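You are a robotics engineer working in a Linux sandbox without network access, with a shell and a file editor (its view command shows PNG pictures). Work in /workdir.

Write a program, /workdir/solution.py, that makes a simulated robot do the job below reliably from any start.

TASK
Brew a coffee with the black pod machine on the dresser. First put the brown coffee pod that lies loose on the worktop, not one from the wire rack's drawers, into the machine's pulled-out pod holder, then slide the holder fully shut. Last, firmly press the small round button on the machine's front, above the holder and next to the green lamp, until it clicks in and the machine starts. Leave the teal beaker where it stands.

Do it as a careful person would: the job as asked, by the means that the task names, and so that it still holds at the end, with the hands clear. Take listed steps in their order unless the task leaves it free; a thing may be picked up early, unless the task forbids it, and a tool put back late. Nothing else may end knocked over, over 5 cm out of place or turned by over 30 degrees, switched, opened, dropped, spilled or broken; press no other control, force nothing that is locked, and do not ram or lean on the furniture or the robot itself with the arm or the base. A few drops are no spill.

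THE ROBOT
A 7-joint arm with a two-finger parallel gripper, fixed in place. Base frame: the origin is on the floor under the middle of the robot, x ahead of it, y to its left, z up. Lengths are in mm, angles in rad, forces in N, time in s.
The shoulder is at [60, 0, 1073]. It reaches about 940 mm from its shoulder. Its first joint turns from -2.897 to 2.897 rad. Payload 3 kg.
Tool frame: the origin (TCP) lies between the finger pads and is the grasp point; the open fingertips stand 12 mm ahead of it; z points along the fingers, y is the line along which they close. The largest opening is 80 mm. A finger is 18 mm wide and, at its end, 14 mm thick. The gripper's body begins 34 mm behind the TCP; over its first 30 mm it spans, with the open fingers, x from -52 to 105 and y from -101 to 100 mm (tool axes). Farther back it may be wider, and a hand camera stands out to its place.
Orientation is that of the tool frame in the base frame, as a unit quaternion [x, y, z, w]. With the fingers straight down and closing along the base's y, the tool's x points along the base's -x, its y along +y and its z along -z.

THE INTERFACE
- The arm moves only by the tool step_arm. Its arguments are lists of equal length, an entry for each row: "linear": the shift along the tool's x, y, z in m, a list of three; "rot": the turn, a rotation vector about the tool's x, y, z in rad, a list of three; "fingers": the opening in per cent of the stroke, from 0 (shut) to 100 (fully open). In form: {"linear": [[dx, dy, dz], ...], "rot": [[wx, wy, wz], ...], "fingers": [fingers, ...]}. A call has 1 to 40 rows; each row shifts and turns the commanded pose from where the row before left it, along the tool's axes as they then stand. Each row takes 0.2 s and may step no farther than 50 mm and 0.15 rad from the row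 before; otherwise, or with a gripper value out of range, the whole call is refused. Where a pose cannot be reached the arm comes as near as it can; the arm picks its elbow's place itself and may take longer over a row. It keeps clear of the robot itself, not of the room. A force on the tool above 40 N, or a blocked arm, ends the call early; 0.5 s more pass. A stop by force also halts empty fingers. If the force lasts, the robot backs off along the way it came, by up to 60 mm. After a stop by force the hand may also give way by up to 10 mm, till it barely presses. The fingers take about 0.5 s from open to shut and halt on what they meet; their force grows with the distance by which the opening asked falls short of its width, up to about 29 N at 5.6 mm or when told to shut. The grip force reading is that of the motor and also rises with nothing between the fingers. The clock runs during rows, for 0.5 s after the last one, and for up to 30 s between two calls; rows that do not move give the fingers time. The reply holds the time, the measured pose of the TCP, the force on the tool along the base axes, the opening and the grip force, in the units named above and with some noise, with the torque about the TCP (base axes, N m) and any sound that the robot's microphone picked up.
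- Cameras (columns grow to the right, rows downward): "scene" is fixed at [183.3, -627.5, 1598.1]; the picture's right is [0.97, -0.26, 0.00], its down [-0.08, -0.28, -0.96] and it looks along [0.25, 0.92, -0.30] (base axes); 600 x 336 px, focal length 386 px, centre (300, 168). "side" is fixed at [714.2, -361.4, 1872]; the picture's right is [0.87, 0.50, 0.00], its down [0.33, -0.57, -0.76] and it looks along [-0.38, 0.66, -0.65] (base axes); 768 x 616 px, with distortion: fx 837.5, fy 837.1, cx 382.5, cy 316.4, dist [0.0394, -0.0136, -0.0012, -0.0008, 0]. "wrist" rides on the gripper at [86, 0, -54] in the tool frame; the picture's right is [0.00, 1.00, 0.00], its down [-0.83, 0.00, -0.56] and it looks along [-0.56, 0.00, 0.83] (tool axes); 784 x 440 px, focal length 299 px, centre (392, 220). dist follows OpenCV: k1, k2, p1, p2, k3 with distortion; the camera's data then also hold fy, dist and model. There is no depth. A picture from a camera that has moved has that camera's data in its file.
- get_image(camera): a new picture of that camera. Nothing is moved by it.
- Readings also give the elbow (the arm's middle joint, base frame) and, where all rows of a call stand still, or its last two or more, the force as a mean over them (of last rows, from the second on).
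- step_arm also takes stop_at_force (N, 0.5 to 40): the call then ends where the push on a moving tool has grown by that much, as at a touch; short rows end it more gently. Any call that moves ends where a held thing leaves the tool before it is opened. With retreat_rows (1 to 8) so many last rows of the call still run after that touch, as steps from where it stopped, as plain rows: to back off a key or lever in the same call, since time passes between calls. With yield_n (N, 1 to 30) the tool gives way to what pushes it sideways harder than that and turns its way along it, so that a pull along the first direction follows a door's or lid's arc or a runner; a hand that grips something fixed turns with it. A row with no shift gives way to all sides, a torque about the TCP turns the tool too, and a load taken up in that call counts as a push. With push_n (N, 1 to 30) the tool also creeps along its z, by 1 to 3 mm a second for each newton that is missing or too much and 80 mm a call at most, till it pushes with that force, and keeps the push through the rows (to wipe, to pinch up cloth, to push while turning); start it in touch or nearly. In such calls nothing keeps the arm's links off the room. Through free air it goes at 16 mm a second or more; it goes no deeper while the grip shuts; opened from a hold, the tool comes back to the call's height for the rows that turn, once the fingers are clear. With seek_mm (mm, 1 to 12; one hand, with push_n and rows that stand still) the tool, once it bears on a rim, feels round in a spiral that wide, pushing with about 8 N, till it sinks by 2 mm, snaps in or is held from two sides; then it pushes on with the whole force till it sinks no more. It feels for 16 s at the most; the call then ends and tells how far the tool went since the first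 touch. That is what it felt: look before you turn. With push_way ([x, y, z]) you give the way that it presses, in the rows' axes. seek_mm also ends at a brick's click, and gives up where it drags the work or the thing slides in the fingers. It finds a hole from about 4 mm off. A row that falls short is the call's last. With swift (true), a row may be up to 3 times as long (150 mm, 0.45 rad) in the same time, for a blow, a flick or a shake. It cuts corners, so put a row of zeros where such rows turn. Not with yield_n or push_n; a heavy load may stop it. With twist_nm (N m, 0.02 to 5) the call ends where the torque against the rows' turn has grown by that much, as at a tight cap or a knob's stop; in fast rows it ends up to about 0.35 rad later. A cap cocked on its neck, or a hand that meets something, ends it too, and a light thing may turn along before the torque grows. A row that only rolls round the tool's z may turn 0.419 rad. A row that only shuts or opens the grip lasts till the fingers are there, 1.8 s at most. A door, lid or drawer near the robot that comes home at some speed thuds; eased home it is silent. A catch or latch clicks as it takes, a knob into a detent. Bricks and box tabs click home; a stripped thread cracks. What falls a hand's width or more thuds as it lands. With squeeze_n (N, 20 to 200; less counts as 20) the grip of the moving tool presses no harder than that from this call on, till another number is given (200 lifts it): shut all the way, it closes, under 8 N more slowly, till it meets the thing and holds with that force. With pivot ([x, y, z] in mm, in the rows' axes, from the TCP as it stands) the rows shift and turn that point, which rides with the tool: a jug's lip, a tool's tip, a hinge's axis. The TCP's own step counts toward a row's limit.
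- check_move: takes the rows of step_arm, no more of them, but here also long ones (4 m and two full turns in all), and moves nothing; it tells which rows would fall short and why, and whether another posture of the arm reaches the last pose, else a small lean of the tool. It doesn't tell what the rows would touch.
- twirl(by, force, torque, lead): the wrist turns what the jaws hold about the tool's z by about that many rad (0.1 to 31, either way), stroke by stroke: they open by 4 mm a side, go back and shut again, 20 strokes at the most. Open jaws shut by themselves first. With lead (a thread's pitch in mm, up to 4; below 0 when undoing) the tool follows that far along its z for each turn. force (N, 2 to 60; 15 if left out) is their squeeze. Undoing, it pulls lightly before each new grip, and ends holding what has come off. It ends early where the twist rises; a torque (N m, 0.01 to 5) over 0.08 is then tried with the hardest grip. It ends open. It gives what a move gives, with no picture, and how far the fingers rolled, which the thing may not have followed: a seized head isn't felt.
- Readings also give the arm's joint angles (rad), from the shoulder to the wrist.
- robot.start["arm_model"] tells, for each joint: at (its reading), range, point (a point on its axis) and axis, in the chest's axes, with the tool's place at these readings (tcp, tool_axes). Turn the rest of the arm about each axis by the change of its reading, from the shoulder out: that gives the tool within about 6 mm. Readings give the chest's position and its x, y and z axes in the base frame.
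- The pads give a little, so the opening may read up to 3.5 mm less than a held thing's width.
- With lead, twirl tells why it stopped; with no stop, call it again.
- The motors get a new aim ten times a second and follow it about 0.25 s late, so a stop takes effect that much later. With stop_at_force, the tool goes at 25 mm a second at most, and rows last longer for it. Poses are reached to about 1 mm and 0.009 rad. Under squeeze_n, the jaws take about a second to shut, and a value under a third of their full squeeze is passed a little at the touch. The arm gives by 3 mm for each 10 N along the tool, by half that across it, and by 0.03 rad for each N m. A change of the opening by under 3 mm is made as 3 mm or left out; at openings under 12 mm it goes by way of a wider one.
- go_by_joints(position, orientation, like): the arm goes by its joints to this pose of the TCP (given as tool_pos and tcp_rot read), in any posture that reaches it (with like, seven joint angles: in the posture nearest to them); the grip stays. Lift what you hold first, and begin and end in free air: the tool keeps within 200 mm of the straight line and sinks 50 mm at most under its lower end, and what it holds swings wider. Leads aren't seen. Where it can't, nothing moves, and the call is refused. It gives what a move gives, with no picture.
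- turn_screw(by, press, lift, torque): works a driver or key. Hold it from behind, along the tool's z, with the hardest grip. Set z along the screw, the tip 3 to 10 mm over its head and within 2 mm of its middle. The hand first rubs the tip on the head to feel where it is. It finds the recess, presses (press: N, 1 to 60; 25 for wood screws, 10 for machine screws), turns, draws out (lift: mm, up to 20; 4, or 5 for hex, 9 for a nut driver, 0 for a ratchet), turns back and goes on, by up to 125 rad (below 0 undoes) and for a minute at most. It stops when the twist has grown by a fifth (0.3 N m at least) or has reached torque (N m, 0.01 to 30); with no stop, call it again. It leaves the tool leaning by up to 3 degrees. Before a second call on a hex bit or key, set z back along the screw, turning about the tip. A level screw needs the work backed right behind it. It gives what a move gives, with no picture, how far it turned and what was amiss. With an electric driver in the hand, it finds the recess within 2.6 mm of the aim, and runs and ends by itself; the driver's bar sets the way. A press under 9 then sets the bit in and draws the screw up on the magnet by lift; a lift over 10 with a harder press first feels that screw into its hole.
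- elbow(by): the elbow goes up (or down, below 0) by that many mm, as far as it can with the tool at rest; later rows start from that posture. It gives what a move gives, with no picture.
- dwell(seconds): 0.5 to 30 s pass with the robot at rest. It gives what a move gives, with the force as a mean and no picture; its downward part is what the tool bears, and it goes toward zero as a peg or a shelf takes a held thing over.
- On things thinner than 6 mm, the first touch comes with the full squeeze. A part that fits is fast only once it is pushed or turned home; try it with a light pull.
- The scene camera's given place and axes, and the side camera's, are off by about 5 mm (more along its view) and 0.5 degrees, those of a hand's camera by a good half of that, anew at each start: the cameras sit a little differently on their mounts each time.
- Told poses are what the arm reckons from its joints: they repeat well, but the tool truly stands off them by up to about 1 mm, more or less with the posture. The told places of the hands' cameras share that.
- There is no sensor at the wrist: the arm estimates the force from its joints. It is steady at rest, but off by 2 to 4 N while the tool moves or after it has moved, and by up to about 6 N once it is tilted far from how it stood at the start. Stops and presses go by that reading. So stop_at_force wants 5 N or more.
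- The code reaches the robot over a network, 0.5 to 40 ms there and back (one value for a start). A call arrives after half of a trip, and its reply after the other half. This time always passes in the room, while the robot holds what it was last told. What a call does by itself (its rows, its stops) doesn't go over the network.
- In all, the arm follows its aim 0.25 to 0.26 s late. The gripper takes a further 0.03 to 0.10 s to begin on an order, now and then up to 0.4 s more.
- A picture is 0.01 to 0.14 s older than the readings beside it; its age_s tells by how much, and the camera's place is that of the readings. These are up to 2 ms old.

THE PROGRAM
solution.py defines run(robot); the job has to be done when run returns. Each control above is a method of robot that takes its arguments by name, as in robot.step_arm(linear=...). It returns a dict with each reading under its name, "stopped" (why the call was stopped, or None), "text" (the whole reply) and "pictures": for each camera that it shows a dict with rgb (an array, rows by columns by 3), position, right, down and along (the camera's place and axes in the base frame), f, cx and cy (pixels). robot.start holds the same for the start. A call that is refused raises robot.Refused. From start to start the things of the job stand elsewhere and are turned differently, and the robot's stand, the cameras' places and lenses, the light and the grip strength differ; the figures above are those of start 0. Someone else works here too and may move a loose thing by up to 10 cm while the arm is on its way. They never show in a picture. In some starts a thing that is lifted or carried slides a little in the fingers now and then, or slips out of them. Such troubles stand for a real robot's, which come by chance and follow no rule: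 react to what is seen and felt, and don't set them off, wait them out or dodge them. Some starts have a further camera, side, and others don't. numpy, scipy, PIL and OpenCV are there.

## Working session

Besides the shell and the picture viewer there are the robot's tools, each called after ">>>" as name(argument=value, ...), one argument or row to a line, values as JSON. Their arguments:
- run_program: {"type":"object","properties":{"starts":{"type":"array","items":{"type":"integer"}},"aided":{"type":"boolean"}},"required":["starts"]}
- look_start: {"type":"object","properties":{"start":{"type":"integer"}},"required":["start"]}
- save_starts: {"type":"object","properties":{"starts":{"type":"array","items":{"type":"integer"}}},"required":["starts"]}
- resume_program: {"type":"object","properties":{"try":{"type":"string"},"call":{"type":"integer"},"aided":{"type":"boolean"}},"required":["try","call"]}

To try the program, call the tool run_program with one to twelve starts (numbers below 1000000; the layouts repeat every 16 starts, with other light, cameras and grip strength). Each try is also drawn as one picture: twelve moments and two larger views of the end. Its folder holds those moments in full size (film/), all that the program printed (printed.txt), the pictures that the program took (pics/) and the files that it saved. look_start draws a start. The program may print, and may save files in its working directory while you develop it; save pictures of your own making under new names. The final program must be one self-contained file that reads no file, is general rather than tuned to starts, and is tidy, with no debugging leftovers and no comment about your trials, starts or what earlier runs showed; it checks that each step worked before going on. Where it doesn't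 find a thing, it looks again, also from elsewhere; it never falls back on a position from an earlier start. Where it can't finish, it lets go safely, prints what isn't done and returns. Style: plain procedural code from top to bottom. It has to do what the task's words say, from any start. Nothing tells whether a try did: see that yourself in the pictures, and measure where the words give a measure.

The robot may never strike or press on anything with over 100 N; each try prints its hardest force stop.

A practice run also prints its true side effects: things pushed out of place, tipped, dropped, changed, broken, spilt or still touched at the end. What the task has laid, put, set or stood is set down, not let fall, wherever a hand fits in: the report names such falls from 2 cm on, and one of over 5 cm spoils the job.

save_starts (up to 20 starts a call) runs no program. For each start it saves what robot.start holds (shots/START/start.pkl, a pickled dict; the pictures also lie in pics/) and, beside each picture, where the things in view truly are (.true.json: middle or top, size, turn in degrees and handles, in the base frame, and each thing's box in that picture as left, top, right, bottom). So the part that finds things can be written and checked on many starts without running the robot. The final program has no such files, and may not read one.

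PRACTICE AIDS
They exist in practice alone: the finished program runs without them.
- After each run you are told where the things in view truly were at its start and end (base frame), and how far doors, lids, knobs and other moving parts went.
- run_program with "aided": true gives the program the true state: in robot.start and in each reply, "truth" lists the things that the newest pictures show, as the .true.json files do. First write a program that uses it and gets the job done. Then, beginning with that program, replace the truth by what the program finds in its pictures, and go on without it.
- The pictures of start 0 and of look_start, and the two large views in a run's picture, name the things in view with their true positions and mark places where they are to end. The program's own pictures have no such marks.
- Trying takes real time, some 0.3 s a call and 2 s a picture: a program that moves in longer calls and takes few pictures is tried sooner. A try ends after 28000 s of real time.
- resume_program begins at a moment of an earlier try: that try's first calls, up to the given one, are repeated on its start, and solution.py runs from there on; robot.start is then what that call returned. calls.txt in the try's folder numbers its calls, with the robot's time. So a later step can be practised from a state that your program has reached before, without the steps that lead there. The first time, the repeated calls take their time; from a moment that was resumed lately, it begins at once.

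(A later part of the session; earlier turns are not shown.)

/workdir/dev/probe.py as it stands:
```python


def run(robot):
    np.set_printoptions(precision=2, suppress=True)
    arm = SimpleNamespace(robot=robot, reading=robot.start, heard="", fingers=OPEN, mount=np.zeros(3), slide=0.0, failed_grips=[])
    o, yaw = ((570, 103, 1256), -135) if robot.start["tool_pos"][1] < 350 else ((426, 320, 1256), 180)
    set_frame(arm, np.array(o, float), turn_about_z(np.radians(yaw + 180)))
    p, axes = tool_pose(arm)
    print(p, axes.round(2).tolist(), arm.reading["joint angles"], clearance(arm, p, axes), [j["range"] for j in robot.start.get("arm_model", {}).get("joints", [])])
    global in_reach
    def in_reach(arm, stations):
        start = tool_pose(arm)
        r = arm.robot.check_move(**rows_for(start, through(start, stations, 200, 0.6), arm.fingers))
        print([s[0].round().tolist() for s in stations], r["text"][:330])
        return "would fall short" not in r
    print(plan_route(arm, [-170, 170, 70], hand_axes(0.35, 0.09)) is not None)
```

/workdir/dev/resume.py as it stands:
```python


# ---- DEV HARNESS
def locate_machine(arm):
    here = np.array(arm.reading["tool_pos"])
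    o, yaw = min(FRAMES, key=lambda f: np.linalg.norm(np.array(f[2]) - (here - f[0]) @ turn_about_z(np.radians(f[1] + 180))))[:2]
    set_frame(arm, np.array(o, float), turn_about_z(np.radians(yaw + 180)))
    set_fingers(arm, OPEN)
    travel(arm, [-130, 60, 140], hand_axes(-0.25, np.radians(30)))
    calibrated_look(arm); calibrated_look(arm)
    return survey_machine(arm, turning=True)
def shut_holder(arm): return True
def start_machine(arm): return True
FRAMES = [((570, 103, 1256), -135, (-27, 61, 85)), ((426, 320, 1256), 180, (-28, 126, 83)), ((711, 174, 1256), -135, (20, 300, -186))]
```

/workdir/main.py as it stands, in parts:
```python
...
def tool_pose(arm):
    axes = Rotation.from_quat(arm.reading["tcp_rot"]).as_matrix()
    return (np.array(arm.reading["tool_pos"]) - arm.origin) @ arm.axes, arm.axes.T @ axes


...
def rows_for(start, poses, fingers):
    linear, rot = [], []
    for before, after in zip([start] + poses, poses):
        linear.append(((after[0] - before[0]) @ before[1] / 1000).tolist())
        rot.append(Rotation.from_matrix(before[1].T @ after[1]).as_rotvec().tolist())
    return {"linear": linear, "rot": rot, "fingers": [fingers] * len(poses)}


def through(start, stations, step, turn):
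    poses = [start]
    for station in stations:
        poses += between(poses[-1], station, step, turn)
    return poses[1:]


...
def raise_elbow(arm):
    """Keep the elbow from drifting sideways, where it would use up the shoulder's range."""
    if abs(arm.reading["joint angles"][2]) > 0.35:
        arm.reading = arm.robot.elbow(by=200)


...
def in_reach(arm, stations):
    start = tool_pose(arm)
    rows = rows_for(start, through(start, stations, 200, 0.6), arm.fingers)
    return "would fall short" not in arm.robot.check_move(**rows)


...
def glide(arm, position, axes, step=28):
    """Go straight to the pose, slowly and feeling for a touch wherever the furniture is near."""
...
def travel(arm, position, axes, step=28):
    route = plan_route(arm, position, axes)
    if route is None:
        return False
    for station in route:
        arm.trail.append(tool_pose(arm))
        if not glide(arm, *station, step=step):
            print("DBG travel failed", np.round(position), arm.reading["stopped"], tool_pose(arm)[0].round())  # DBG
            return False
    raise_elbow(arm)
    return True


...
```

```bash
cd /workdir && awk '{print $1,$2,$4}' runs/033_start400/calls.txt | sed -n 85,150p | tr '\n' ';'
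```

```text
85 96.6 check_move;86 102.8 step_arm;87 102.8 get_image;88 105.0 check_move;89 106.3 step_arm;90 106.3 get_image;91 109.7 step_arm;92 111.8 step_arm;93 113.2 step_arm;94 116.2 step_arm;95 117.5 step_arm;96 119.2 step_arm;97 120.3 step_arm;98 120.5 check_move;99 120.6 check_move;100 120.6 check_move;101 121.7 step_arm;102 121.8 check_move;103 122.0 check_move;104 122.0 check_move;105 122.1 check_move;106 122.2 check_move;107 122.3 check_move;108 122.4 check_move;109 122.5 check_move;110 122.6 check_move;111 122.7 check_move;112 122.7 check_move;113 122.8 check_move;114 122.9 check_move;115 123.0 check_move;116 123.1 check_move;117 123.2 check_move;118 123.2 check_move;119 123.3 check_move;120 123.4 check_move;121 123.5 check_move;122 123.6 check_move;123 123.8 check_move;124 123.8 check_move;125 124.0 check_move;126 124.0 check_move;127 124.2 check_move;128 124.3 check_move;129 124.4 check_move;130 124.5 check_move;131 124.6 check_move;132 124.7 check_move;133 124.8 check_move;134 124.9 check_move;135 125.0 check_move;136 125.1 check_move;137 125.2 check_move;138 125.3 check_move;139 125.4 check_move;140 125.4 check_move;141 125.5 check_move;142 125.5 check_move;143 125.6 check_move;144 129.0 step_arm;145 134.8 step_arm;146 134.8 get_image;147 135.9 check_move;148 135.9 check_move;149 139.3 step_arm;150 140.4 elbow;
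```

View /workdir/runs/033_start400/film.png

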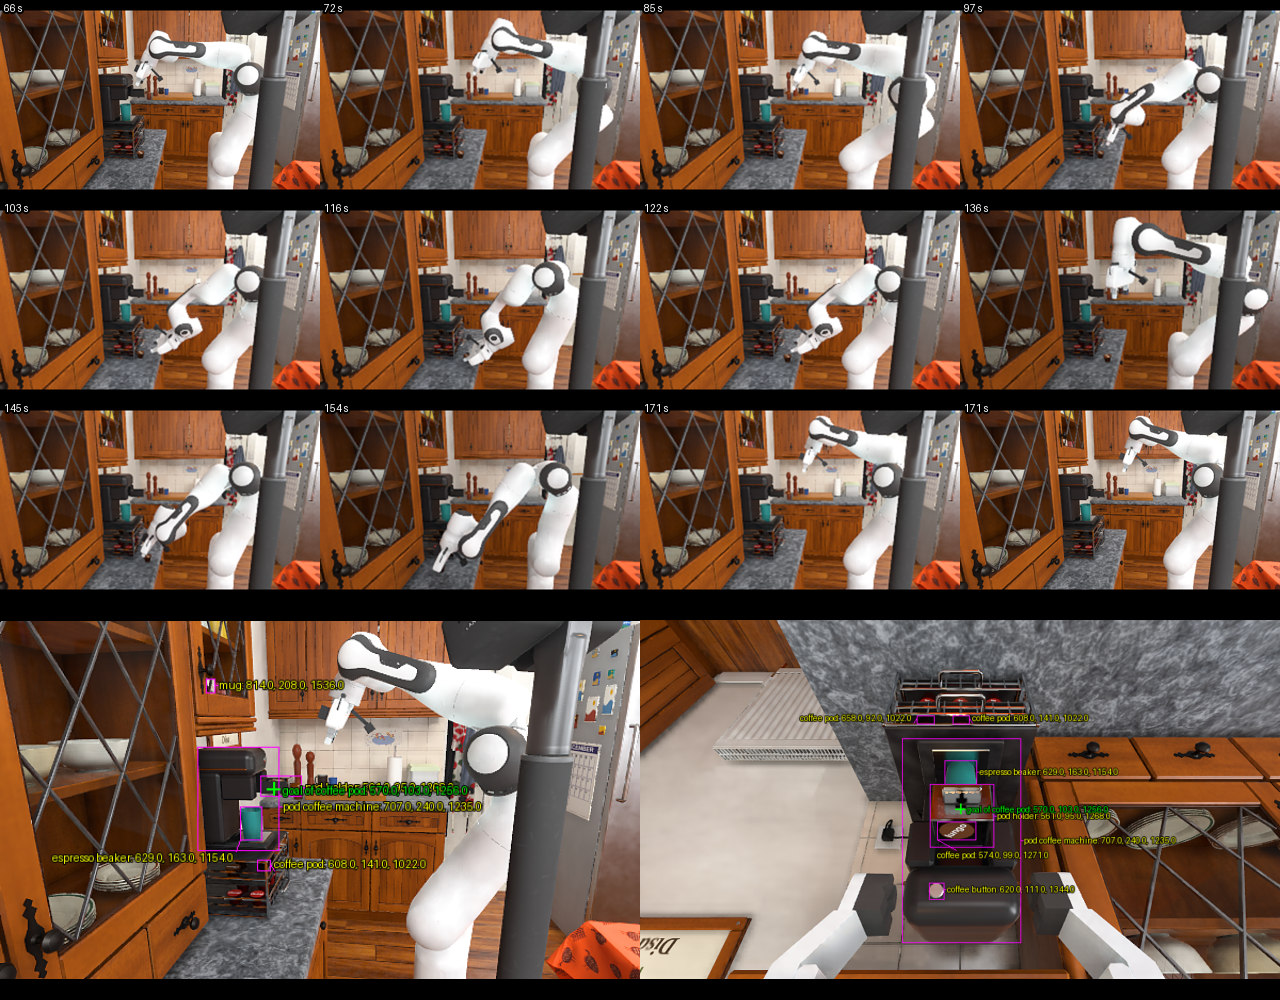

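```bash
cd /workdir && python3 - <<'EOF'
s=open('main.py').read()
def rep(a,b):
    global s
    assert s.count(a)==1,(s.count(a),a)
    s=s.replace(a,b)
rep('''    for station in route:
        arm.trail.append(tool_pose(arm))
        if not glide(arm, *station, step=step):
            print("DBG travel failed", np.round(position), arm.reading["stopped"], tool_pose(arm)[0].round())  # DBG
            return False
    raise_elbow(arm)
''','''    arm.trail += through(tool_pose(arm), route, 500, 1.0)
    if not all(glide(arm, *station, step=step) for station in route):
        print("DBG travel failed", np.round(position), arm.reading["stopped"], tool_pose(arm)[0].round())  # DBG
        return False
    raise_elbow(arm)
''')
open('main.py','w').write(s)
EOF
cat main.py dev/resume.py > solution.py; python3 -m py_compile solution.py
```

```text
(no output)
```

>>> resume_program(
  try="025_start400",
  call=60,
)

```text
start 400: the program ran to its end; ended at 178 s after 84 calls; force stops 0; side effects: coffee pod h7 was dropped, not set down; picture: runs/034_start400/film.png
truly, at the start (base frame, mm): coffee pod middle [401.0, 282.0, 925.0], turned 118.0 degrees; coffee machine holder top [570.0, 103.0, 1256.0], turned -135.0 degrees; pod holder middle [561.0, 94.0, 1268.0], slid to 85.0 (shut 0.0, open 85.0); coffee button middle [620.0, 111.0, 1344.0], slid to -0.0 (shut 0.0, open 3.0)
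truly, at the end (base frame, mm): coffee pod middle [572.0, 98.0, 1271.0], turned -170.0 degrees; coffee machine holder top [570.0, 103.0, 1256.0], turned -135.0 degrees; pod holder middle [561.0, 95.0, 1268.0], slid to 84.9 (shut 0.0, open 85.0); coffee button middle [620.0, 111.0, 1344.0], slid to -0.0 (shut 0.0, open 3.0); espresso beaker middle [629.0, 163.0, 1154.0], turned -135.0 degrees; pod coffee machine middle [707.0, 240.0, 1235.0], turned -45.0 degrees; mug middle [718.0, 308.0, 1536.0], turned -39.0 degrees; mug middle [814.0, 208.0, 1536.0], turned -48.0 degrees; coffee pod middle [608.0, 141.0, 1022.0], turned -135.0 degrees; coffee pod middle [658.0, 92.0, 1022.0], turned -135.0 degrees
truly, parts that move: pod holder slides from 0 (shut) to 85 (open) mm: 85 at the start, 84.9 to 85 on the way, 84.9 at the end; coffee button slides from 0 (shut) to 3 (open) mm: -0 at the start, -0 to -0 on the way, -0 at the end; upper pod drawer slides from 0 (shut) to 200 (open) mm: 0 at the start, 0 to 0 on the way, 0 at the end; lower pod drawer slides from 0 (shut) to 200 (open) mm: 0 at the start, 0 to 0 on the way, 0 at the end; tea light drawer slides from 0 (shut) to 205 (open) mm: 0 at the start, 0 to 0 on the way, 0 at the end; battery drawer slides from 0 (shut) to 394 (open) mm: 0 at the start, 0 to 0 on the way, 0 at the end
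DBG mount [ 0.  -0.6  0.8] 0.84
DBG mount [ 0.   0.  -0.1] 0.84
DBG machine [ 41.51 -29.41  87.62   0.01  -1.22] [0.83 0.82]
DBG found [ -22.    98.5 -331. ] [0. 0. 1.] 0.68
DBG grip [-180.  -60.  -48.   12.] (0, -8) 6.4 0
DBG pod [ -24.8   99.3 -331. ] [0. 0. 1.] 0.59 4
DBG width 44.8
DBG drawn [-47.  28.   2.] 44.8 None
DBG back [ -60.  107. -297.]
DBG machine [ 39.5  -29.91  87.81   0.    -1.66] [0.84 0.81]
DBG found [ -74.2  135.9 -331. ] [0. 0. 1.] 1.09
DBG grip [-10.  25.  25.   0.] None 0.0 0
DBG pod [ -75.9  136.1 -331. ] [0. 0. 1.] 0.93 2
DBG width 44.5
DBG held [  0.2   0.  -18.7] 3.6 0.72
DBG lowered [-5.8 -0.4 48.6] 44.5
DBG seated [-2.66 -6.    0.  ] 0.81
The coffee is brewing.
```

```bash
cd /workdir && cp main.py solution.py && cat > dev/build.py <<'EOF'
"""main.py without its debugging lines -> solution.py"""
lines = [l for l in open('/workdir/main.py').read().split('\n') if 'DBG' not in l]
open('/workdir/solution.py', 'w').write('\n'.join(lines))
EOF
```

```text
(no output)
```

>>> run_program(
  starts=[2000,2001,2002,2003,2004,2005,2006,2007],
)

```text
start 2000: the program ran to its end; ended at 79 s after 69 calls; force stops 0; side effects: none; picture: runs/035_start2000/film.png
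truly, at the start (base frame, mm): coffee pod middle [401.0, 282.0, 925.0], turned 118.0 degrees; coffee machine holder top [570.0, 103.0, 1256.0], turned -135.0 degrees; pod holder middle [561.0, 95.0, 1268.0], slid to 85.0 (shut 0.0, open 85.0); coffee button middle [620.0, 111.0, 1344.0], slid to -0.0 (shut 0.0, open 3.0)
truly, at the end (base frame, mm): coffee pod middle [630.0, 163.0, 1271.0], turned 138.0 degrees; coffee machine holder top [630.0, 163.0, 1256.0], turned -135.0 degrees; pod holder middle [621.0, 155.0, 1268.0], slid to 0.0 (shut 0.0, open 85.0); coffee button middle [621.0, 112.0, 1344.0], slid to -0.0 (shut 0.0, open 3.0); espresso beaker middle [629.0, 163.0, 1154.0], turned -135.0 degrees; pod coffee machine middle [707.0, 241.0, 1235.0], turned -45.0 degrees; mug middle [718.0, 308.0, 1536.0], turned -39.0 degrees; mug middle [814.0, 209.0, 1536.0], turned -48.0 degrees; coffee pod middle [608.0, 142.0, 1022.0], turned -135.0 degrees; coffee pod middle [658.0, 92.0, 1022.0], turned -135.0 degrees
truly, parts that move: pod holder slides from 0 (shut) to 85 (open) mm: 85 at the start, -0 to 85 on the way, 0 at the end; coffee button slides from 0 (shut) to 3 (open) mm: -0 at the start, -0 to 3 on the way, -0 at the end; right china cupboard door turns from 0 (shut) to 100 (open) degrees: 0 at the start, 0 to 0 on the way, 0 at the end; upper pod drawer slides from 0 (shut) to 200 (open) mm: 0 at the start, 0 to 0 on the way, 0 at the end; tea light drawer slides from 0 (shut) to 205 (open) mm: 0 at the start, 0 to 0 on the way, 0 at the end; lower pod drawer slides from 0 (shut) to 200 (open) mm: 0 at the start, 0 to 0 on the way, 0 at the end; battery drawer slides from 0 (shut) to 394 (open) mm: 0 at the start, 0 to 0 on the way, 0 at the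 end
DBG mount [ 1.9 -0.9 -8.6] 0.73
DBG mount [-0.8 -0.1  0.3] 0.73
DBG machine [ 620.5   110.47 1343.28    0.77    0.  ] [0.69 0.35]
DBG machine [ 38.19 -29.84  88.65   0.02   1.16] [0.74 0.71]
DBG found [   8.5  244.2 -331. ] [0. 0. 1.] 0.85
DBG grip [-20.  25.  25.   0.] None 0.3 0
DBG pod [   7.5  246.1 -331. ] [0. 0. 1.] 1.01 2
DBG width 44.6
DBG held [ -3.3   0.  -17. ] 3.6 0.83
DBG lowered [ 0.5  0.4 48.4] 44.6
DBG seated [1.16 0.   0.  ] 0.82
DBG pushed [ 1.4 -0.8 18.8] heard: click None [-7.3  1.1 -1.7]
DBG machine [ 40.48 -30.16  87.63   0.    85.86] [0.73 0.88]
DBG pressed [ 26.1 -31.6  89.8] heard: click None [-10.8   1.8  -1.9]
DBG lamp 251 100.0
The coffee is brewing.

start 2001: the program ran to its end; ended at 86 s after 70 calls; force stops 0; side effects: none; picture: runs/035_start2001/film.png
truly, at the start (base frame, mm): coffee pod middle [617.0, 444.0, 925.0], turned -134.0 degrees; coffee machine holder top [676.0, -30.0, 1256.0], turned 180.0 degrees; pod holder middle [664.0, -30.0, 1268.0], slid to 85.0 (shut 0.0, open 85.0); coffee button middle [717.0, -60.0, 1344.0], slid to -0.0 (shut 0.0, open 3.0)
truly, at the end (base frame, mm): coffee pod middle [761.0, -31.0, 1271.0], turned -153.0 degrees; coffee machine holder top [761.0, -30.0, 1256.0], turned 180.0 degrees; pod holder middle [749.0, -30.0, 1268.0], slid to 0.0 (shut 0.0, open 85.0); coffee button middle [718.0, -60.0, 1344.0], slid to -0.0 (shut 0.0, open 3.0); espresso beaker middle [760.0, -30.0, 1154.0], turned 180.0 degrees; pod coffee machine middle [870.0, -30.0, 1235.0], turned -90.0 degrees; mug middle [926.0, 10.0, 1536.0], turned -84.0 degrees; mug middle [923.0, -129.0, 1536.0], turned -93.0 degrees; coffee pod middle [730.0, -30.0, 1022.0], turned 180.0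 degrees; coffee pod middle [730.0, -100.0, 1022.0], turned 180.0 degrees
truly, parts that move: pod holder slides from 0 (shut) to 85 (open) mm: 85 at the start, -0 to 85 on the way, 0 at the end; coffee button slides from 0 (shut) to 3 (open) mm: -0 at the start, -0 to 3 on the way, -0 at the end; upper pod drawer slides from 0 (shut) to 200 (open) mm: 0 at the start, 0 to 0 on the way, 0 at the end; battery drawer slides from 0 (shut) to 394 (open) mm: 0 at the start, 0 to 0 on the way, 0 at the end; clothes peg drawer slides from 0 (shut) to 205 (open) mm: 0 at the start, 0 to 0 on the way, 0 at the end; tea light drawer slides from 0 (shut) to 205 (open) mm: 0 at the start, 0 to 0 on the way, 0 at the end
DBG mount [ 1.2  0.8 -0.4] 0.79
DBG mount [-0.1 -0.3  0. ] 0.81
DBG machine [ 716.91  -61.26 1343.54   -0.02    0.  ] [0.77 0.6 ]
DBG machine [ 37.8  -29.74  88.47   0.01   0.12] [0.79 0.71]
DBG found [ -65.   478.3 -327.1] [ 0.24 -0.94  0.26] 0.8
DBG grip [20. 25. 25.  0.] None 0.0 0
DBG pod [ -65.3  473.2 -331. ] [0. 0. 1.] 0.9 4
DBG width 44.4
DBG held [ -1.8   0.  -18.2] 3.6 0.72
DBG lowered [-1.8  0.1 48.6] 44.4
DBG seated [-1.88 -1.    0.  ] 0.81
DBG pushed [ 1.   0.2 20.5] heard: click None [-6.  -1.6 -2.5]
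DBG machine [ 38.87 -29.84  88.07   0.    86.45] [0.78 0.93]
DBG pressed [ 27.7 -30.3  89. ] heard: click None [-4.5 -2.  -1.6]
DBG lamp 252 73.0
The coffee is brewing.

start 2002: the program ran to its end; ended at 77 s after 67 calls; force stops 0; side effects: none; picture: runs/035_start2002/film.png
truly, at the start (base frame, mm): coffee pod middle [318.0, 722.0, 925.0], turned 69.0 degrees; coffee machine holder top [426.0, 320.0, 1256.0], turned 180.0 degrees; pod holder middle [414.0, 320.0, 1268.0], slid to 85.0 (shut 0.0, open 85.0); coffee button middle [467.0, 290.0, 1344.0], slid to -0.0 (shut 0.0, open 3.0)
truly, at the end (base frame, mm): coffee pod middle [512.0, 317.0, 1271.0], turned 34.0 degrees; coffee machine holder top [511.0, 320.0, 1256.0], turned -180.0 degrees; pod holder middle [499.0, 320.0, 1268.0], slid to 0.0 (shut 0.0, open 85.0); coffee button middle [468.0, 290.0, 1344.0], slid to -0.0 (shut 0.0, open 3.0); espresso beaker middle [510.0, 320.0, 1154.0], turned -180.0 degrees; pod coffee machine middle [620.0, 320.0, 1235.0], turned -90.0 degrees; coffee pod middle [480.0, 320.0, 1022.0], turned -180.0 degrees; coffee pod middle [480.0, 250.0, 1022.0], turned -180.0 degrees
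truly, parts that move: pod holder slides from 0 (shut) to 85 (open) mm: 85 at the start, -0 to 85 on the way, 0 at the end; coffee button slides from 0 (shut) to 3 (open) mm: -0 at the start, -0 to 3 on the way, -0 at the end; upper pod drawer slides from 0 (shut) to 200 (open) mm: 0 at the start, 0 to 0 on the way, 0 at the end; battery drawer slides from 0 (shut) to 394 (open) mm: 0 at the start, 0 to 0 on the way, 0 at the end; tea light drawer slides from 0 (shut) to 205 (open) mm: 0 at the start, 0 to 0 on the way, 0 at the end; clothes peg drawer slides from 0 (shut) to 205 (open) mm: 0 at the start, 0 to 0 on the way, 0 at the end; lower pod drawer slides from 0 (shut) to 200 (open) mm: 0 at the start, 0 to 0 on the way, 0 at the end
DBG mount [ 0.7 -1.7 -2.1] 0.78
DBG mount [-0.2  0.5  0.1] 0.79
DBG machine [ 467.2   291.15 1343.45    0.03    0.  ] [0.75 0.49]
DBG machine [ 37.64 -30.17  88.31  -0.02   0.74] [0.76 0.64]
DBG found [-106.4  402.4 -331. ] [0. 0. 1.] 0.9
DBG grip [40. 25. 25.  0.] None 0.1 0
DBG pod [-106.4  402.  -331. ] [0. 0. 1.] 1.01 2
DBG width 44.7
DBG held [ -0.8   0.  -18.5] 3.6 0.7
DBG lowered [-2.2  0.3 48.8] 44.5
DBG seated [-1.27 -4.    0.  ] 0.82
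DBG pushed [ 1.3 -0.4 18.7] heard: click None [-4.8 -0.4  1. ]
DBG machine [ 41.16 -30.07  87.54   0.    85.42] [0.76 0.9 ]
DBG pressed [ 25.7 -28.8  88.4] heard: click None [-13.6  -1.9   2.3]
DBG lamp 253 100.0
The coffee is brewing.

start 2003: the program ran to its end; ended at 91 s after 78 calls; force stops 0; side effects: none; picture: runs/035_start2003/film.png
truly, at the start (base frame, mm): coffee pod middle [652.0, 304.0, 925.0], turned -119.0 degrees; coffee machine holder top [726.0, 20.0, 1256.0], turned 180.0 degrees; pod holder middle [714.0, 20.0, 1268.0], slid to 85.0 (shut 0.0, open 85.0); coffee button middle [767.0, -10.0, 1344.0], slid to -0.0 (shut 0.0, open 3.0)
truly, at the end (base frame, mm): coffee pod middle [809.0, 16.0, 1271.0], turned -125.0 degrees; coffee machine holder top [811.0, 19.0, 1256.0], turned -180.0 degrees; pod holder middle [799.0, 19.0, 1268.0], slid to 0.0 (shut 0.0, open 85.0); coffee button middle [768.0, -11.0, 1344.0], slid to -0.0 (shut 0.0, open 3.0); espresso beaker middle [810.0, 19.0, 1154.0], turned -180.0 degrees; pod coffee machine middle [920.0, 19.0, 1235.0], turned -90.0 degrees; mug middle [976.0, 60.0, 1536.0], turned -84.0 degrees; mug middle [973.0, -79.0, 1536.0], turned -93.0 degrees; coffee pod middle [780.0, 20.0, 1022.0], turned 180.0 degrees; coffee pod middle [780.0, -50.0, 1022.0], turned 180.0 degrees
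truly, parts that move: pod holder slides from 0 (shut) to 85 (open) mm: 85 at the start, -0 to 85 on the way, 0 at the end; coffee button slides from 0 (shut) to 3 (open) mm: -0 at the start, -0 to 3 on the way, -0 at the end; upper pod drawer slides from 0 (shut) to 200 (open) mm: 0 at the start, 0 to 0 on the way, 0 at the end; tea light drawer slides from 0 (shut) to 205 (open) mm: 0 at the start, 0 to 0 on the way, 0 at the end; battery drawer slides from 0 (shut) to 394 (open) mm: 0 at the start, 0 to 0 on the way, 0 at the end
DBG mount [ 1.7  1.  -0.8] 0.82
DBG mount [0.  0.1 0.3] 0.83
DBG machine [ 767.05  -10.56 1342.25   -0.01    0.  ] [0.84 0.51]
DBG machine [ 38.61 -29.56  88.32   0.01   0.18] [0.82 0.75]
DBG found [ -75.5  281.1 -331. ] [0. 0. 1.] 0.94
DBG grip [10. 25. 25.  0.] None 0.1 0
DBG moved 42 [ -79.7  229.8 -331. ]
DBG grip [10. 25. 25.  0.] None 0.0 0
DBG pod [ -79.7  229.1 -331. ] [0. 0. 1.] 1.02 3
DBG width 44.6
DBG held [ -2.2   0.  -17.4] 6.4 0.65
DBG lowered [-1.8 -0.3 49.9] 44.6
DBG seated [-3.82 -3.    0.  ] 0.74
DBG pushed [ 0.5 -0.1 19.9] heard: click None [-10.5  -0.9  -0.1]
DBG machine [ 39.94 -29.84  87.88   0.    84.48] [0.83 0.92]
DBG pressed [ 26.4 -30.2  90.2] heard: click None [-15.1  -0.   -0.8]
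DBG lamp 255 93.0
The coffee is brewing.

start 2004: the program ran to its end; ended at 89 s after 75 calls; force stops 0; side effects: none; picture: runs/035_start2004/film.png
truly, at the start (base frame, mm): coffee pod middle [419.0, 368.0, 925.0], turned 162.0 degrees; coffee machine holder top [711.0, 174.0, 1256.0], turned -135.0 degrees; pod holder middle [703.0, 165.0, 1268.0], slid to 85.0 (shut 0.0, open 85.0); coffee button middle [762.0, 182.0, 1344.0], slid to -0.0 (shut 0.0, open 3.0)
truly, at the end (base frame, mm): coffee pod middle [778.0, 245.0, 1271.0], turned 151.0 degrees; coffee machine holder top [772.0, 234.0, 1256.0], turned -135.0 degrees; pod holder middle [763.0, 225.0, 1268.0], slid to 0.0 (shut 0.0, open 85.0); coffee button middle [762.0, 182.0, 1344.0], slid to -0.0 (shut 0.0, open 3.0); espresso beaker middle [771.0, 233.0, 1154.0], turned -135.0 degrees; pod coffee machine middle [849.0, 311.0, 1235.0], turned -45.0 degrees; mug middle [860.0, 379.0, 1536.0], turned -39.0 degrees; mug middle [956.0, 279.0, 1536.0], turned -48.0 degrees; coffee pod middle [750.0, 212.0, 1022.0], turned -135.0 degrees; coffee pod middle [799.0, 163.0, 1022.0], turned -135.0 degrees
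truly, parts that move: pod holder slides from 0 (shut) to 85 (open) mm: 85 at the start, -0 to 85 on the way, 0 at the end; coffee button slides from 0 (shut) to 3 (open) mm: -0 at the start, -0 to 3 on the way, -0 at the end; upper pod drawer slides from 0 (shut) to 200 (open) mm: 0 at the start, 0 to 0 on the way, 0 at the end; tea light drawer slides from 0 (shut) to 205 (open) mm: 0 at the start, 0 to 0 on the way, 0 at the end; battery drawer slides from 0 (shut) to 394 (open) mm: 0 at the start, 0 to 0 on the way, 0 at the end; clothes peg drawer slides from 0 (shut) to 205 (open) mm: 0 at the start, 0 to 0 on the way, 0 at the end; lower pod drawer slides from 0 (shut) to 200 (open) mm: 0 at the start, 0 to 0 on the way, 0 at the end
DBG mount [ 0.1 -2.9 -1.8] 0.74
DBG mount [-0.4 -0.1  0. ] 0.75
DBG machine [ 762.01  181.82 1345.59    0.77    0.  ] [0.72 0.38]
DBG machine [ 39.09 -29.67  87.34   0.02  -0.61] [0.76 0.73]
DBG found [ -68.1  342.8 -331. ] [0. 0. 1.] 0.85
DBG grip [ 0. 25. 25.  0.] None 0.0 0
DBG moved 42 [ -44.1  427.9 -331. ]
DBG grip [ 0. 25. 25.  0.] None 0.1 0
DBG pod [ -43.7  429.1 -331. ] [0. 0. 1.] 0.99 3
DBG width 44.6
DBG held [ -1.9   0.  -18.5] 2.9 0.75
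DBG lowered [-2.3 -0.3 47.7] 44.6
DBG seated [8.39 3.   0.  ] 0.87
DBG pushed [ 0.5 -0.5 19.1] heard: click None [-7.4  0.2 -0.1]
DBG machine [ 38.94 -29.81  87.82   0.    85.8 ] [0.76 0.9 ]
DBG pressed [ 26.9 -31.6  89.8] heard: click None [-9.4 -0.9  1.1]
DBG lamp 255 110.0
The coffee is brewing.

start 2005: the program ran to its end; ended at 81 s after 65 calls; force stops 0; side effects: none; picture: runs/035_start2005/film.png
truly, at the start (base frame, mm): coffee pod middle [831.0, 216.0, 925.0], turned -130.0 degrees; coffee machine holder top [528.0, -146.0, 1256.0], turned 135.0 degrees; pod holder middle [519.0, -137.0, 1268.0], slid to 85.0 (shut 0.0, open 85.0); coffee button middle [536.0, -196.0, 1344.0], slid to -0.0 (shut 0.0, open 3.0)
truly, at the end (base frame, mm): coffee pod middle [591.0, -208.0, 1271.0], turned -160.0 degrees; coffee machine holder top [588.0, -206.0, 1256.0], turned 135.0 degrees; pod holder middle [579.0, -197.0, 1268.0], slid to 0.0 (shut 0.0, open 85.0); coffee button middle [536.0, -196.0, 1344.0], slid to -0.0 (shut 0.0, open 3.0); espresso beaker middle [587.0, -205.0, 1154.0], turned 135.0 degrees; pod coffee machine middle [665.0, -283.0, 1235.0], turned -135.0 degrees; coffee pod middle [566.0, -184.0, 1022.0], turned 135.0 degrees; coffee pod middle [516.0, -233.0, 1022.0], turned 135.0 degrees
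truly, parts that move: pod holder slides from 0 (shut) to 85 (open) mm: 85 at the start, -0 to 85 on the way, 0 at the end; coffee button slides from 0 (shut) to 3 (open) mm: -0 at the start, -0 to 3 on the way, -0 at the end; upper pod drawer slides from 0 (shut) to 200 (open) mm: 0 at the start, 0 to 0 on the way, 0 at the end; battery drawer slides from 0 (shut) to 394 (open) mm: 0 at the start, 0 to 0 on the way, 0 at the end; clothes peg drawer slides from 0 (shut) to 205 (open) mm: 0 at the start, 0 to 0 on the way, 0 at the end; tea light drawer slides from 0 (shut) to 205 (open) mm: 0 at the start, 0 to 0 on the way, 0 at the end; lower pod drawer slides from 0 (shut) to 200 (open) mm: 0 at the start, 0 to 0 on the way, 0 at the end
DBG mount [ 1.5 -1.9 -2.8] 0.82
DBG mount [ 0.2  0.1 -0.2] 0.83
DBG machine [ 536.65 -195.93 1343.08   -0.78    0.  ] [0.78 0.66]
DBG machine [ 36.86 -30.37  88.66  -0.     0.54] [0.8  0.76]
DBG found [ -40.4  468.7 -331. ] [0. 0. 1.] 0.95
DBG grip [30. 25. 25.  0.] None 0.0 0
DBG pod [ -40.7  470.  -331. ] [0. 0. 1.] 0.98 2
DBG width 44.4
DBG held [ -4.1   0.  -18. ] 4.3 0.79
DBG lowered [ 1.   0.4 48.5] 44.4
DBG seated [1.54 1.   0.  ] 0.86
DBG pushed [ 1.1 -0.  18.9] heard: click None [-4.2  1.6  1.5]
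DBG machine [ 40.11 -30.1   87.54   0.    85.04] [0.81 0.94]
DBG pressed [ 26.6 -29.   89.4] heard: click None [-11.2   2.3  -1. ]
DBG lamp 243 95.0
The coffee is brewing.

start 2006: the program ran to its end; ended at 88 s after 74 calls; force stops 0; side effects: none; picture: runs/035_start2006/film.png
truly, at the start (base frame, mm): coffee pod middle [640.0, 179.0, 925.0], turned 30.0 degrees; coffee machine holder top [457.0, -75.0, 1256.0], turned 135.0 degrees; pod holder middle [448.0, -66.0, 1268.0], slid to 85.0 (shut 0.0, open 85.0); coffee button middle [465.0, -126.0, 1344.0], slid to -0.0 (shut 0.0, open 3.0); mug middle [562.0, -319.0, 1536.0], turned -138.0 degrees; mug middle [466.0, -418.0, 1536.0], turned -131.0 degrees; pod coffee machine middle [594.0, -212.0, 1235.0], turned -135.0 degrees; mug middle [662.0, -223.0, 1536.0], turned -129.0 degrees; espresso beaker middle [516.0, -134.0, 1154.0], turned 135.0 degrees; teacup cupboard door middle [513.0, -251.0, 1824.0], turned to 0.0 degrees (shut 0.0, open 100.0); mug middle [565.0, -318.0, 1766.0], turned -134.0 degrees
truly, at the end (base frame, mm): coffee pod middle [522.0, -133.0, 1271.0], turned -6.0 degrees; coffee machine holder top [517.0, -135.0, 1256.0], turned 135.0 degrees; pod holder middle [508.0, -126.0, 1268.0], slid to 0.0 (shut 0.0, open 85.0); coffee button middle [465.0, -126.0, 1344.0], slid to -0.0 (shut 0.0, open 3.0); espresso beaker middle [516.0, -134.0, 1154.0], turned 135.0 degrees; pod coffee machine middle [594.0, -212.0, 1235.0], turned -135.0 degrees; mug middle [662.0, -223.0, 1536.0], turned -129.0 degrees; mug middle [562.0, -319.0, 1536.0], turned -138.0 degrees; coffee pod middle [495.0, -113.0, 1022.0], turned 135.0 degrees; coffee pod middle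 [445.0, -163.0, 1022.0], turned 135.0 degrees
truly, parts that move: pod holder slides from 0 (shut) to 85 (open) mm: 85 at the start, -0 to 85 on the way, 0 at the end; coffee button slides from 0 (shut) to 3 (open) mm: -0 at the start, -0 to 3 on the way, -0 at the end; teacup cupboard door turns from 0 (shut) to 100 (open) degrees: 0 at the start, 0 to 0 on the way, 0 at the end; upper pod drawer slides from 0 (shut) to 200 (open) mm: 0 at the start, 0 to 0 on the way, 0 at the end; tea light drawer slides from 0 (shut) to 205 (open) mm: 0 at the start, 0 to 0 on the way, 0 at the end; battery drawer slides from 0 (shut) to 394 (open) mm: 0 at the start, 0 to 0 on the way, 0 at the end; clothes peg drawer slides from 0 (shut) to 205 (open) mm: 0 at the start, 0 to 0 on the way, 0 at the end
DBG mount [0.6 3.5 1.1] 0.79
DBG mount [ 0.  -0.2 -0.2] 0.82
DBG machine [ 464.94 -126.04 1342.96   -0.77    0.  ] [0.81 0.58]
DBG machine [ 38.31 -30.63  88.38  -0.02  -0.12] [0.81 0.8 ]
DBG found [ -51.8  306.1 -331. ] [0. 0. 1.] 1.01
DBG grip [30. 25. 25.  0.] None 0.0 0
DBG moved 42 [  30.   360.8 -331. ]
DBG grip [30. 25. 25.  0.] None 0.0 0
DBG pod [  29.6  361.3 -331. ] [0. 0. 1.] 0.81 3
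DBG width 44.5
DBG held [  0.1   0.  -18.2] 2.9 0.71
DBG lowered [-4.2 -0.4 49. ] 44.5
DBG seated [-1.12  5.    0.  ] 0.85
DBG pushed [ 0.1  1.4 19.5] heard: click None [-10.   -1.3   1. ]
DBG machine [ 39.24 -29.91  88.     0.    85.42] [0.82 0.94]
DBG pressed [ 26.2 -28.9  88.8] heard: click None [-12.9  -2.7   1.6]
DBG lamp 239 94.0
The coffee is brewing.

start 2007: the program ran to its end; ended at 81 s after 68 calls; force stops 0; side effects: none; picture: runs/035_start2007/film.png
truly, at the start (base frame, mm): coffee pod middle [658.0, 83.0, 925.0], turned 46.0 degrees; coffee machine holder top [626.0, -280.0, 1256.0], turned 180.0 degrees; pod holder middle [613.0, -280.0, 1268.0], slid to 85.0 (shut 0.0, open 85.0); coffee button middle [667.0, -310.0, 1344.0], slid to -0.0 (shut 0.0, open 3.0)
truly, at the end (base frame, mm): coffee pod middle [711.0, -280.0, 1271.0], turned 46.0 degrees; coffee machine holder top [711.0, -280.0, 1256.0], turned 180.0 degrees; pod holder middle [698.0, -280.0, 1268.0], slid to 0.0 (shut 0.0, open 85.0); coffee button middle [667.0, -310.0, 1344.0], slid to -0.0 (shut 0.0, open 3.0); espresso beaker middle [710.0, -280.0, 1154.0], turned 180.0 degrees; pod coffee machine middle [820.0, -280.0, 1235.0], turned -90.0 degrees; coffee pod middle [680.0, -280.0, 1022.0], turned 180.0 degrees; coffee pod middle [680.0, -350.0, 1022.0], turned 180.0 degrees
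truly, parts that move: pod holder slides from 0 (shut) to 85 (open) mm: 85 at the start, -0 to 85 on the way, 0 at the end; coffee button slides from 0 (shut) to 3 (open) mm: -0 at the start, -0 to 3 on the way, -0 at the end; upper pod drawer slides from 0 (shut) to 200 (open) mm: 0 at the start, 0 to 0 on the way, 0 at the end; tea light drawer slides from 0 (shut) to 205 (open) mm: 0 at the start, 0 to 0 on the way, 0 at the end; battery drawer slides from 0 (shut) to 394 (open) mm: 0 at the start, 0 to 0 on the way, 0 at the end; clothes peg drawer slides from 0 (shut) to 205 (open) mm: 0 at the start, 0 to 0 on the way, 0 at the end; lower pod drawer slides from 0 (shut) to 200 (open) mm: 0 at the start, 0 to 0 on the way, 0 at the end
DBG mount [ 3.8 -1.4  0.9] 0.82
DBG mount [ 0.   0.  -0.1] 0.83
DBG machine [ 667.5  -311.18 1343.84   -0.01    0.  ] [0.82 0.43]
DBG machine [ 38.36 -29.58  88.65   0.01  -0.37] [0.81 0.8 ]
DBG found [  32.3  362.7 -331. ] [0. 0. 1.] 0.97
DBG grip [ 0. 25. 25.  0.] None 0.1 0
DBG pod [  32.8  362.1 -331. ] [0. 0. 1.] 0.97 2
DBG width 44.6
DBG held [ -1.9   0.  -18.5] 2.9 0.67
DBG lowered [-3.  -0.1 48.4] 44.6
DBG seated [-2.37  0.    0.  ] 0.81
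DBG pushed [-0.3 -1.9 20.2] heard: click None [-9.4 -0.2 -0.5]
DBG machine [ 39.87 -30.    87.81   0.    84.69] [0.82 0.95]
DBG pressed [ 25.1 -32.5  90.7] heard: click None [-13.4   0.2  -0.7]
DBG lamp 255 97.0
The coffee is brewing.
```

View /workdir/runs/035_start2006/film.png

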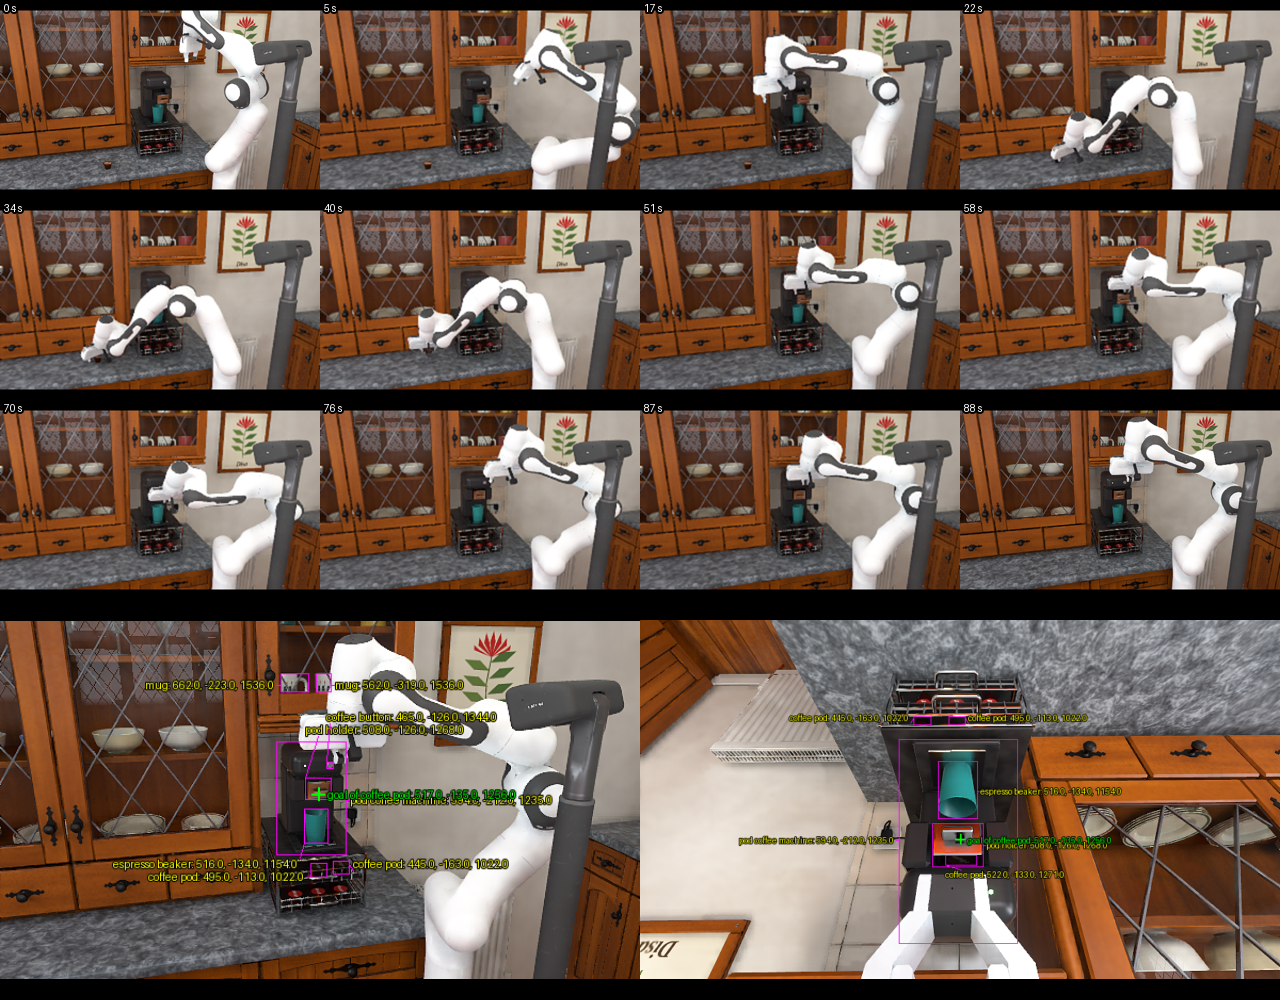

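```bash
cd /workdir && python3 dev/build.py && python3 -m py_compile solution.py && wc -l solution.py && awk 'length>120{print FILENAME": "FNR": "length}' solution.py; python3 -m pyflakes solution.py 2>&1 | head; sed -n '/^def load_pod/,$p' solution.py
```

```text
906 solution.py
solution.py: 231: 123
solution.py: 391: 129
solution.py: 566: 124
solution.py: 679: 126
solution.py: 738: 124
solution.py: 852: 135
python3.13: No module named pyflakes
def load_pod(arm):
    """Pick the pod up and set it in the holder; one that has fallen over is stood up first."""
    misses = 0
    for _ in range(16):
        sightings = []
        pod = search_pod(arm, sightings)
        grip = pod and close_in(arm, pod, sightings)
        if grip and take(arm, grip) and grip.ready and carry_to_holder(arm):
            set_in_holder(arm)
            if not holding(arm) and pod_is_seated(arm):
                return True
        if holding(arm) and not put_down(arm, grip):
            return False
        set_fingers(arm, OPEN)
        back_out(arm)
        survey_machine(arm, turning=False)
        if not pod and travel(arm, *OVER_HOLDER) and pod_is_seated(arm):
            return True
        misses = 0 if grip else misses + (1 if pod else 2)
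        if misses >= 4:
            return False
    return False


# ---------------------------------------------------------------- holder and button

def shut_holder(arm):
    """Push the holder's tab with the shut fingertips until the catch takes and the holder is seen home."""
    axes = hand_axes(0, np.radians(45))
    touching = TAB_TIP - [13.5, 0, -2]
    for extra in (1.5, 4, 7):
        set_fingers(arm, SHUT)
        ready = touching + [arm.slide - 18, 0, 0]
        if not (move(arm, [-105, 0, CARRY_HEIGHT], axes) and move(arm, [-105, 0, ready[2]], axes) and move(arm, ready, axes, step=10)):
            return False
        if move(arm, touching + [max(arm.slide, HOLDER_TRAVEL - 16), 0, 0], axes, step=5, stop_at_force=15):
            move(arm, touching + [HOLDER_TRAVEL + extra, 0, 0], axes, step=1.5, settle=3, stop_at_force=20)
        move(arm, [-105, 0, ready[2] + 10], axes, step=20)
        move(arm, [-105, 0, CARRY_HEIGHT], axes)
        set_fingers(arm, OPEN)
        if survey_machine(arm, turning=False) and arm.slide > HOLDER_TRAVEL - 4.5:
            return True
    return False


def lamp_is_lit(arm):
    view = look(arm)
    column, row = project(view, LAMP).astype(int)
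    patch = cv2.GaussianBlur(view["rgb"][row - 12:row + 13, column - 12:column + 13, 1], (0, 0), 1)
    return patch.max() > max(140, 2 * np.median(patch))


def start_machine(arm):
    """Press the button home in one stroke. Each press switches the machine, so the lamp has the last word."""
    axes = hand_axes(0, np.radians(55))
    touching = BUTTON - [15, 0, 0]
    depth = 6
    for _ in range(5):
        set_fingers(arm, SHUT)
        if not (move(arm, touching - [30, 0, 0], axes) and move(arm, touching - [6, 0, 0], axes, step=8)):
            return False
        move(arm, touching + [depth, 0, 0], axes, step=2, settle=2, stop_at_force=25)
        clicked = "click" in arm.heard
        move(arm, touching - [30, 0, 0], axes, step=10)
        move(arm, *FRONT_VIEW)
        if lamp_is_lit(arm) and clicked:
            return True
        if not clicked:
            depth += 2
            set_fingers(arm, OPEN)
            survey_machine(arm, turning=False)
    return False


def run(robot):
    arm = SimpleNamespace(robot=robot, reading=robot.start, heard="", fingers=OPEN, mount=np.zeros(3), slide=0.0,
                          failed_grips=[], trail=[])
    set_frame(arm, np.zeros(3), np.eye(3))
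    steps = [(locate_machine, "find the machine"), (load_pod, "put the pod into the holder"),
             (shut_holder, "shut the holder"), (start_machine, "start the machine")]
    try:
        while steps and steps[0][0](arm):
            steps.pop(0)
        if arm.origin.any():
            travel(arm, *HAND_CLEAR)
    except robot.Refused as refusal:
        print("The robot refused a call:", refusal)
    print("Not done: " + ", ".join(name for _, name in steps) if steps else "The coffee is brewing.")
```

```bash
cd /workdir && python3 - <<'EOF'
s=open('main.py').read()
def rep(a,b):
    global s
    assert s.count(a)==1,(s.count(a),a)
    s=s.replace(a,b)
rep('''    rows = rows_for(start, through(start, stations, 200, 0.6), arm.fingers)
    return "would fall short" not in arm.robot.check_move(**rows)
''' if 'check_move(**rows)\n' in s else '''    rows = rows_for(start, through(start, stations, 200, 0.6), arm.fingers)
    return "would fall short" not in arm.robot.check_move(**rows)["text"]
''', '@@INREACH@@')
open('/tmp/s.txt','w').write(s)
EOF
grep -n "would fall short" main.py; grep -n "check_move" dev/probe.py
```

```text
216:    return "would fall short" not in arm.robot.check_move(**rows)
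13:        r = arm.robot.check_move(**rows_for(start, through(start, stations, 200, 0.6), arm.fingers))
```

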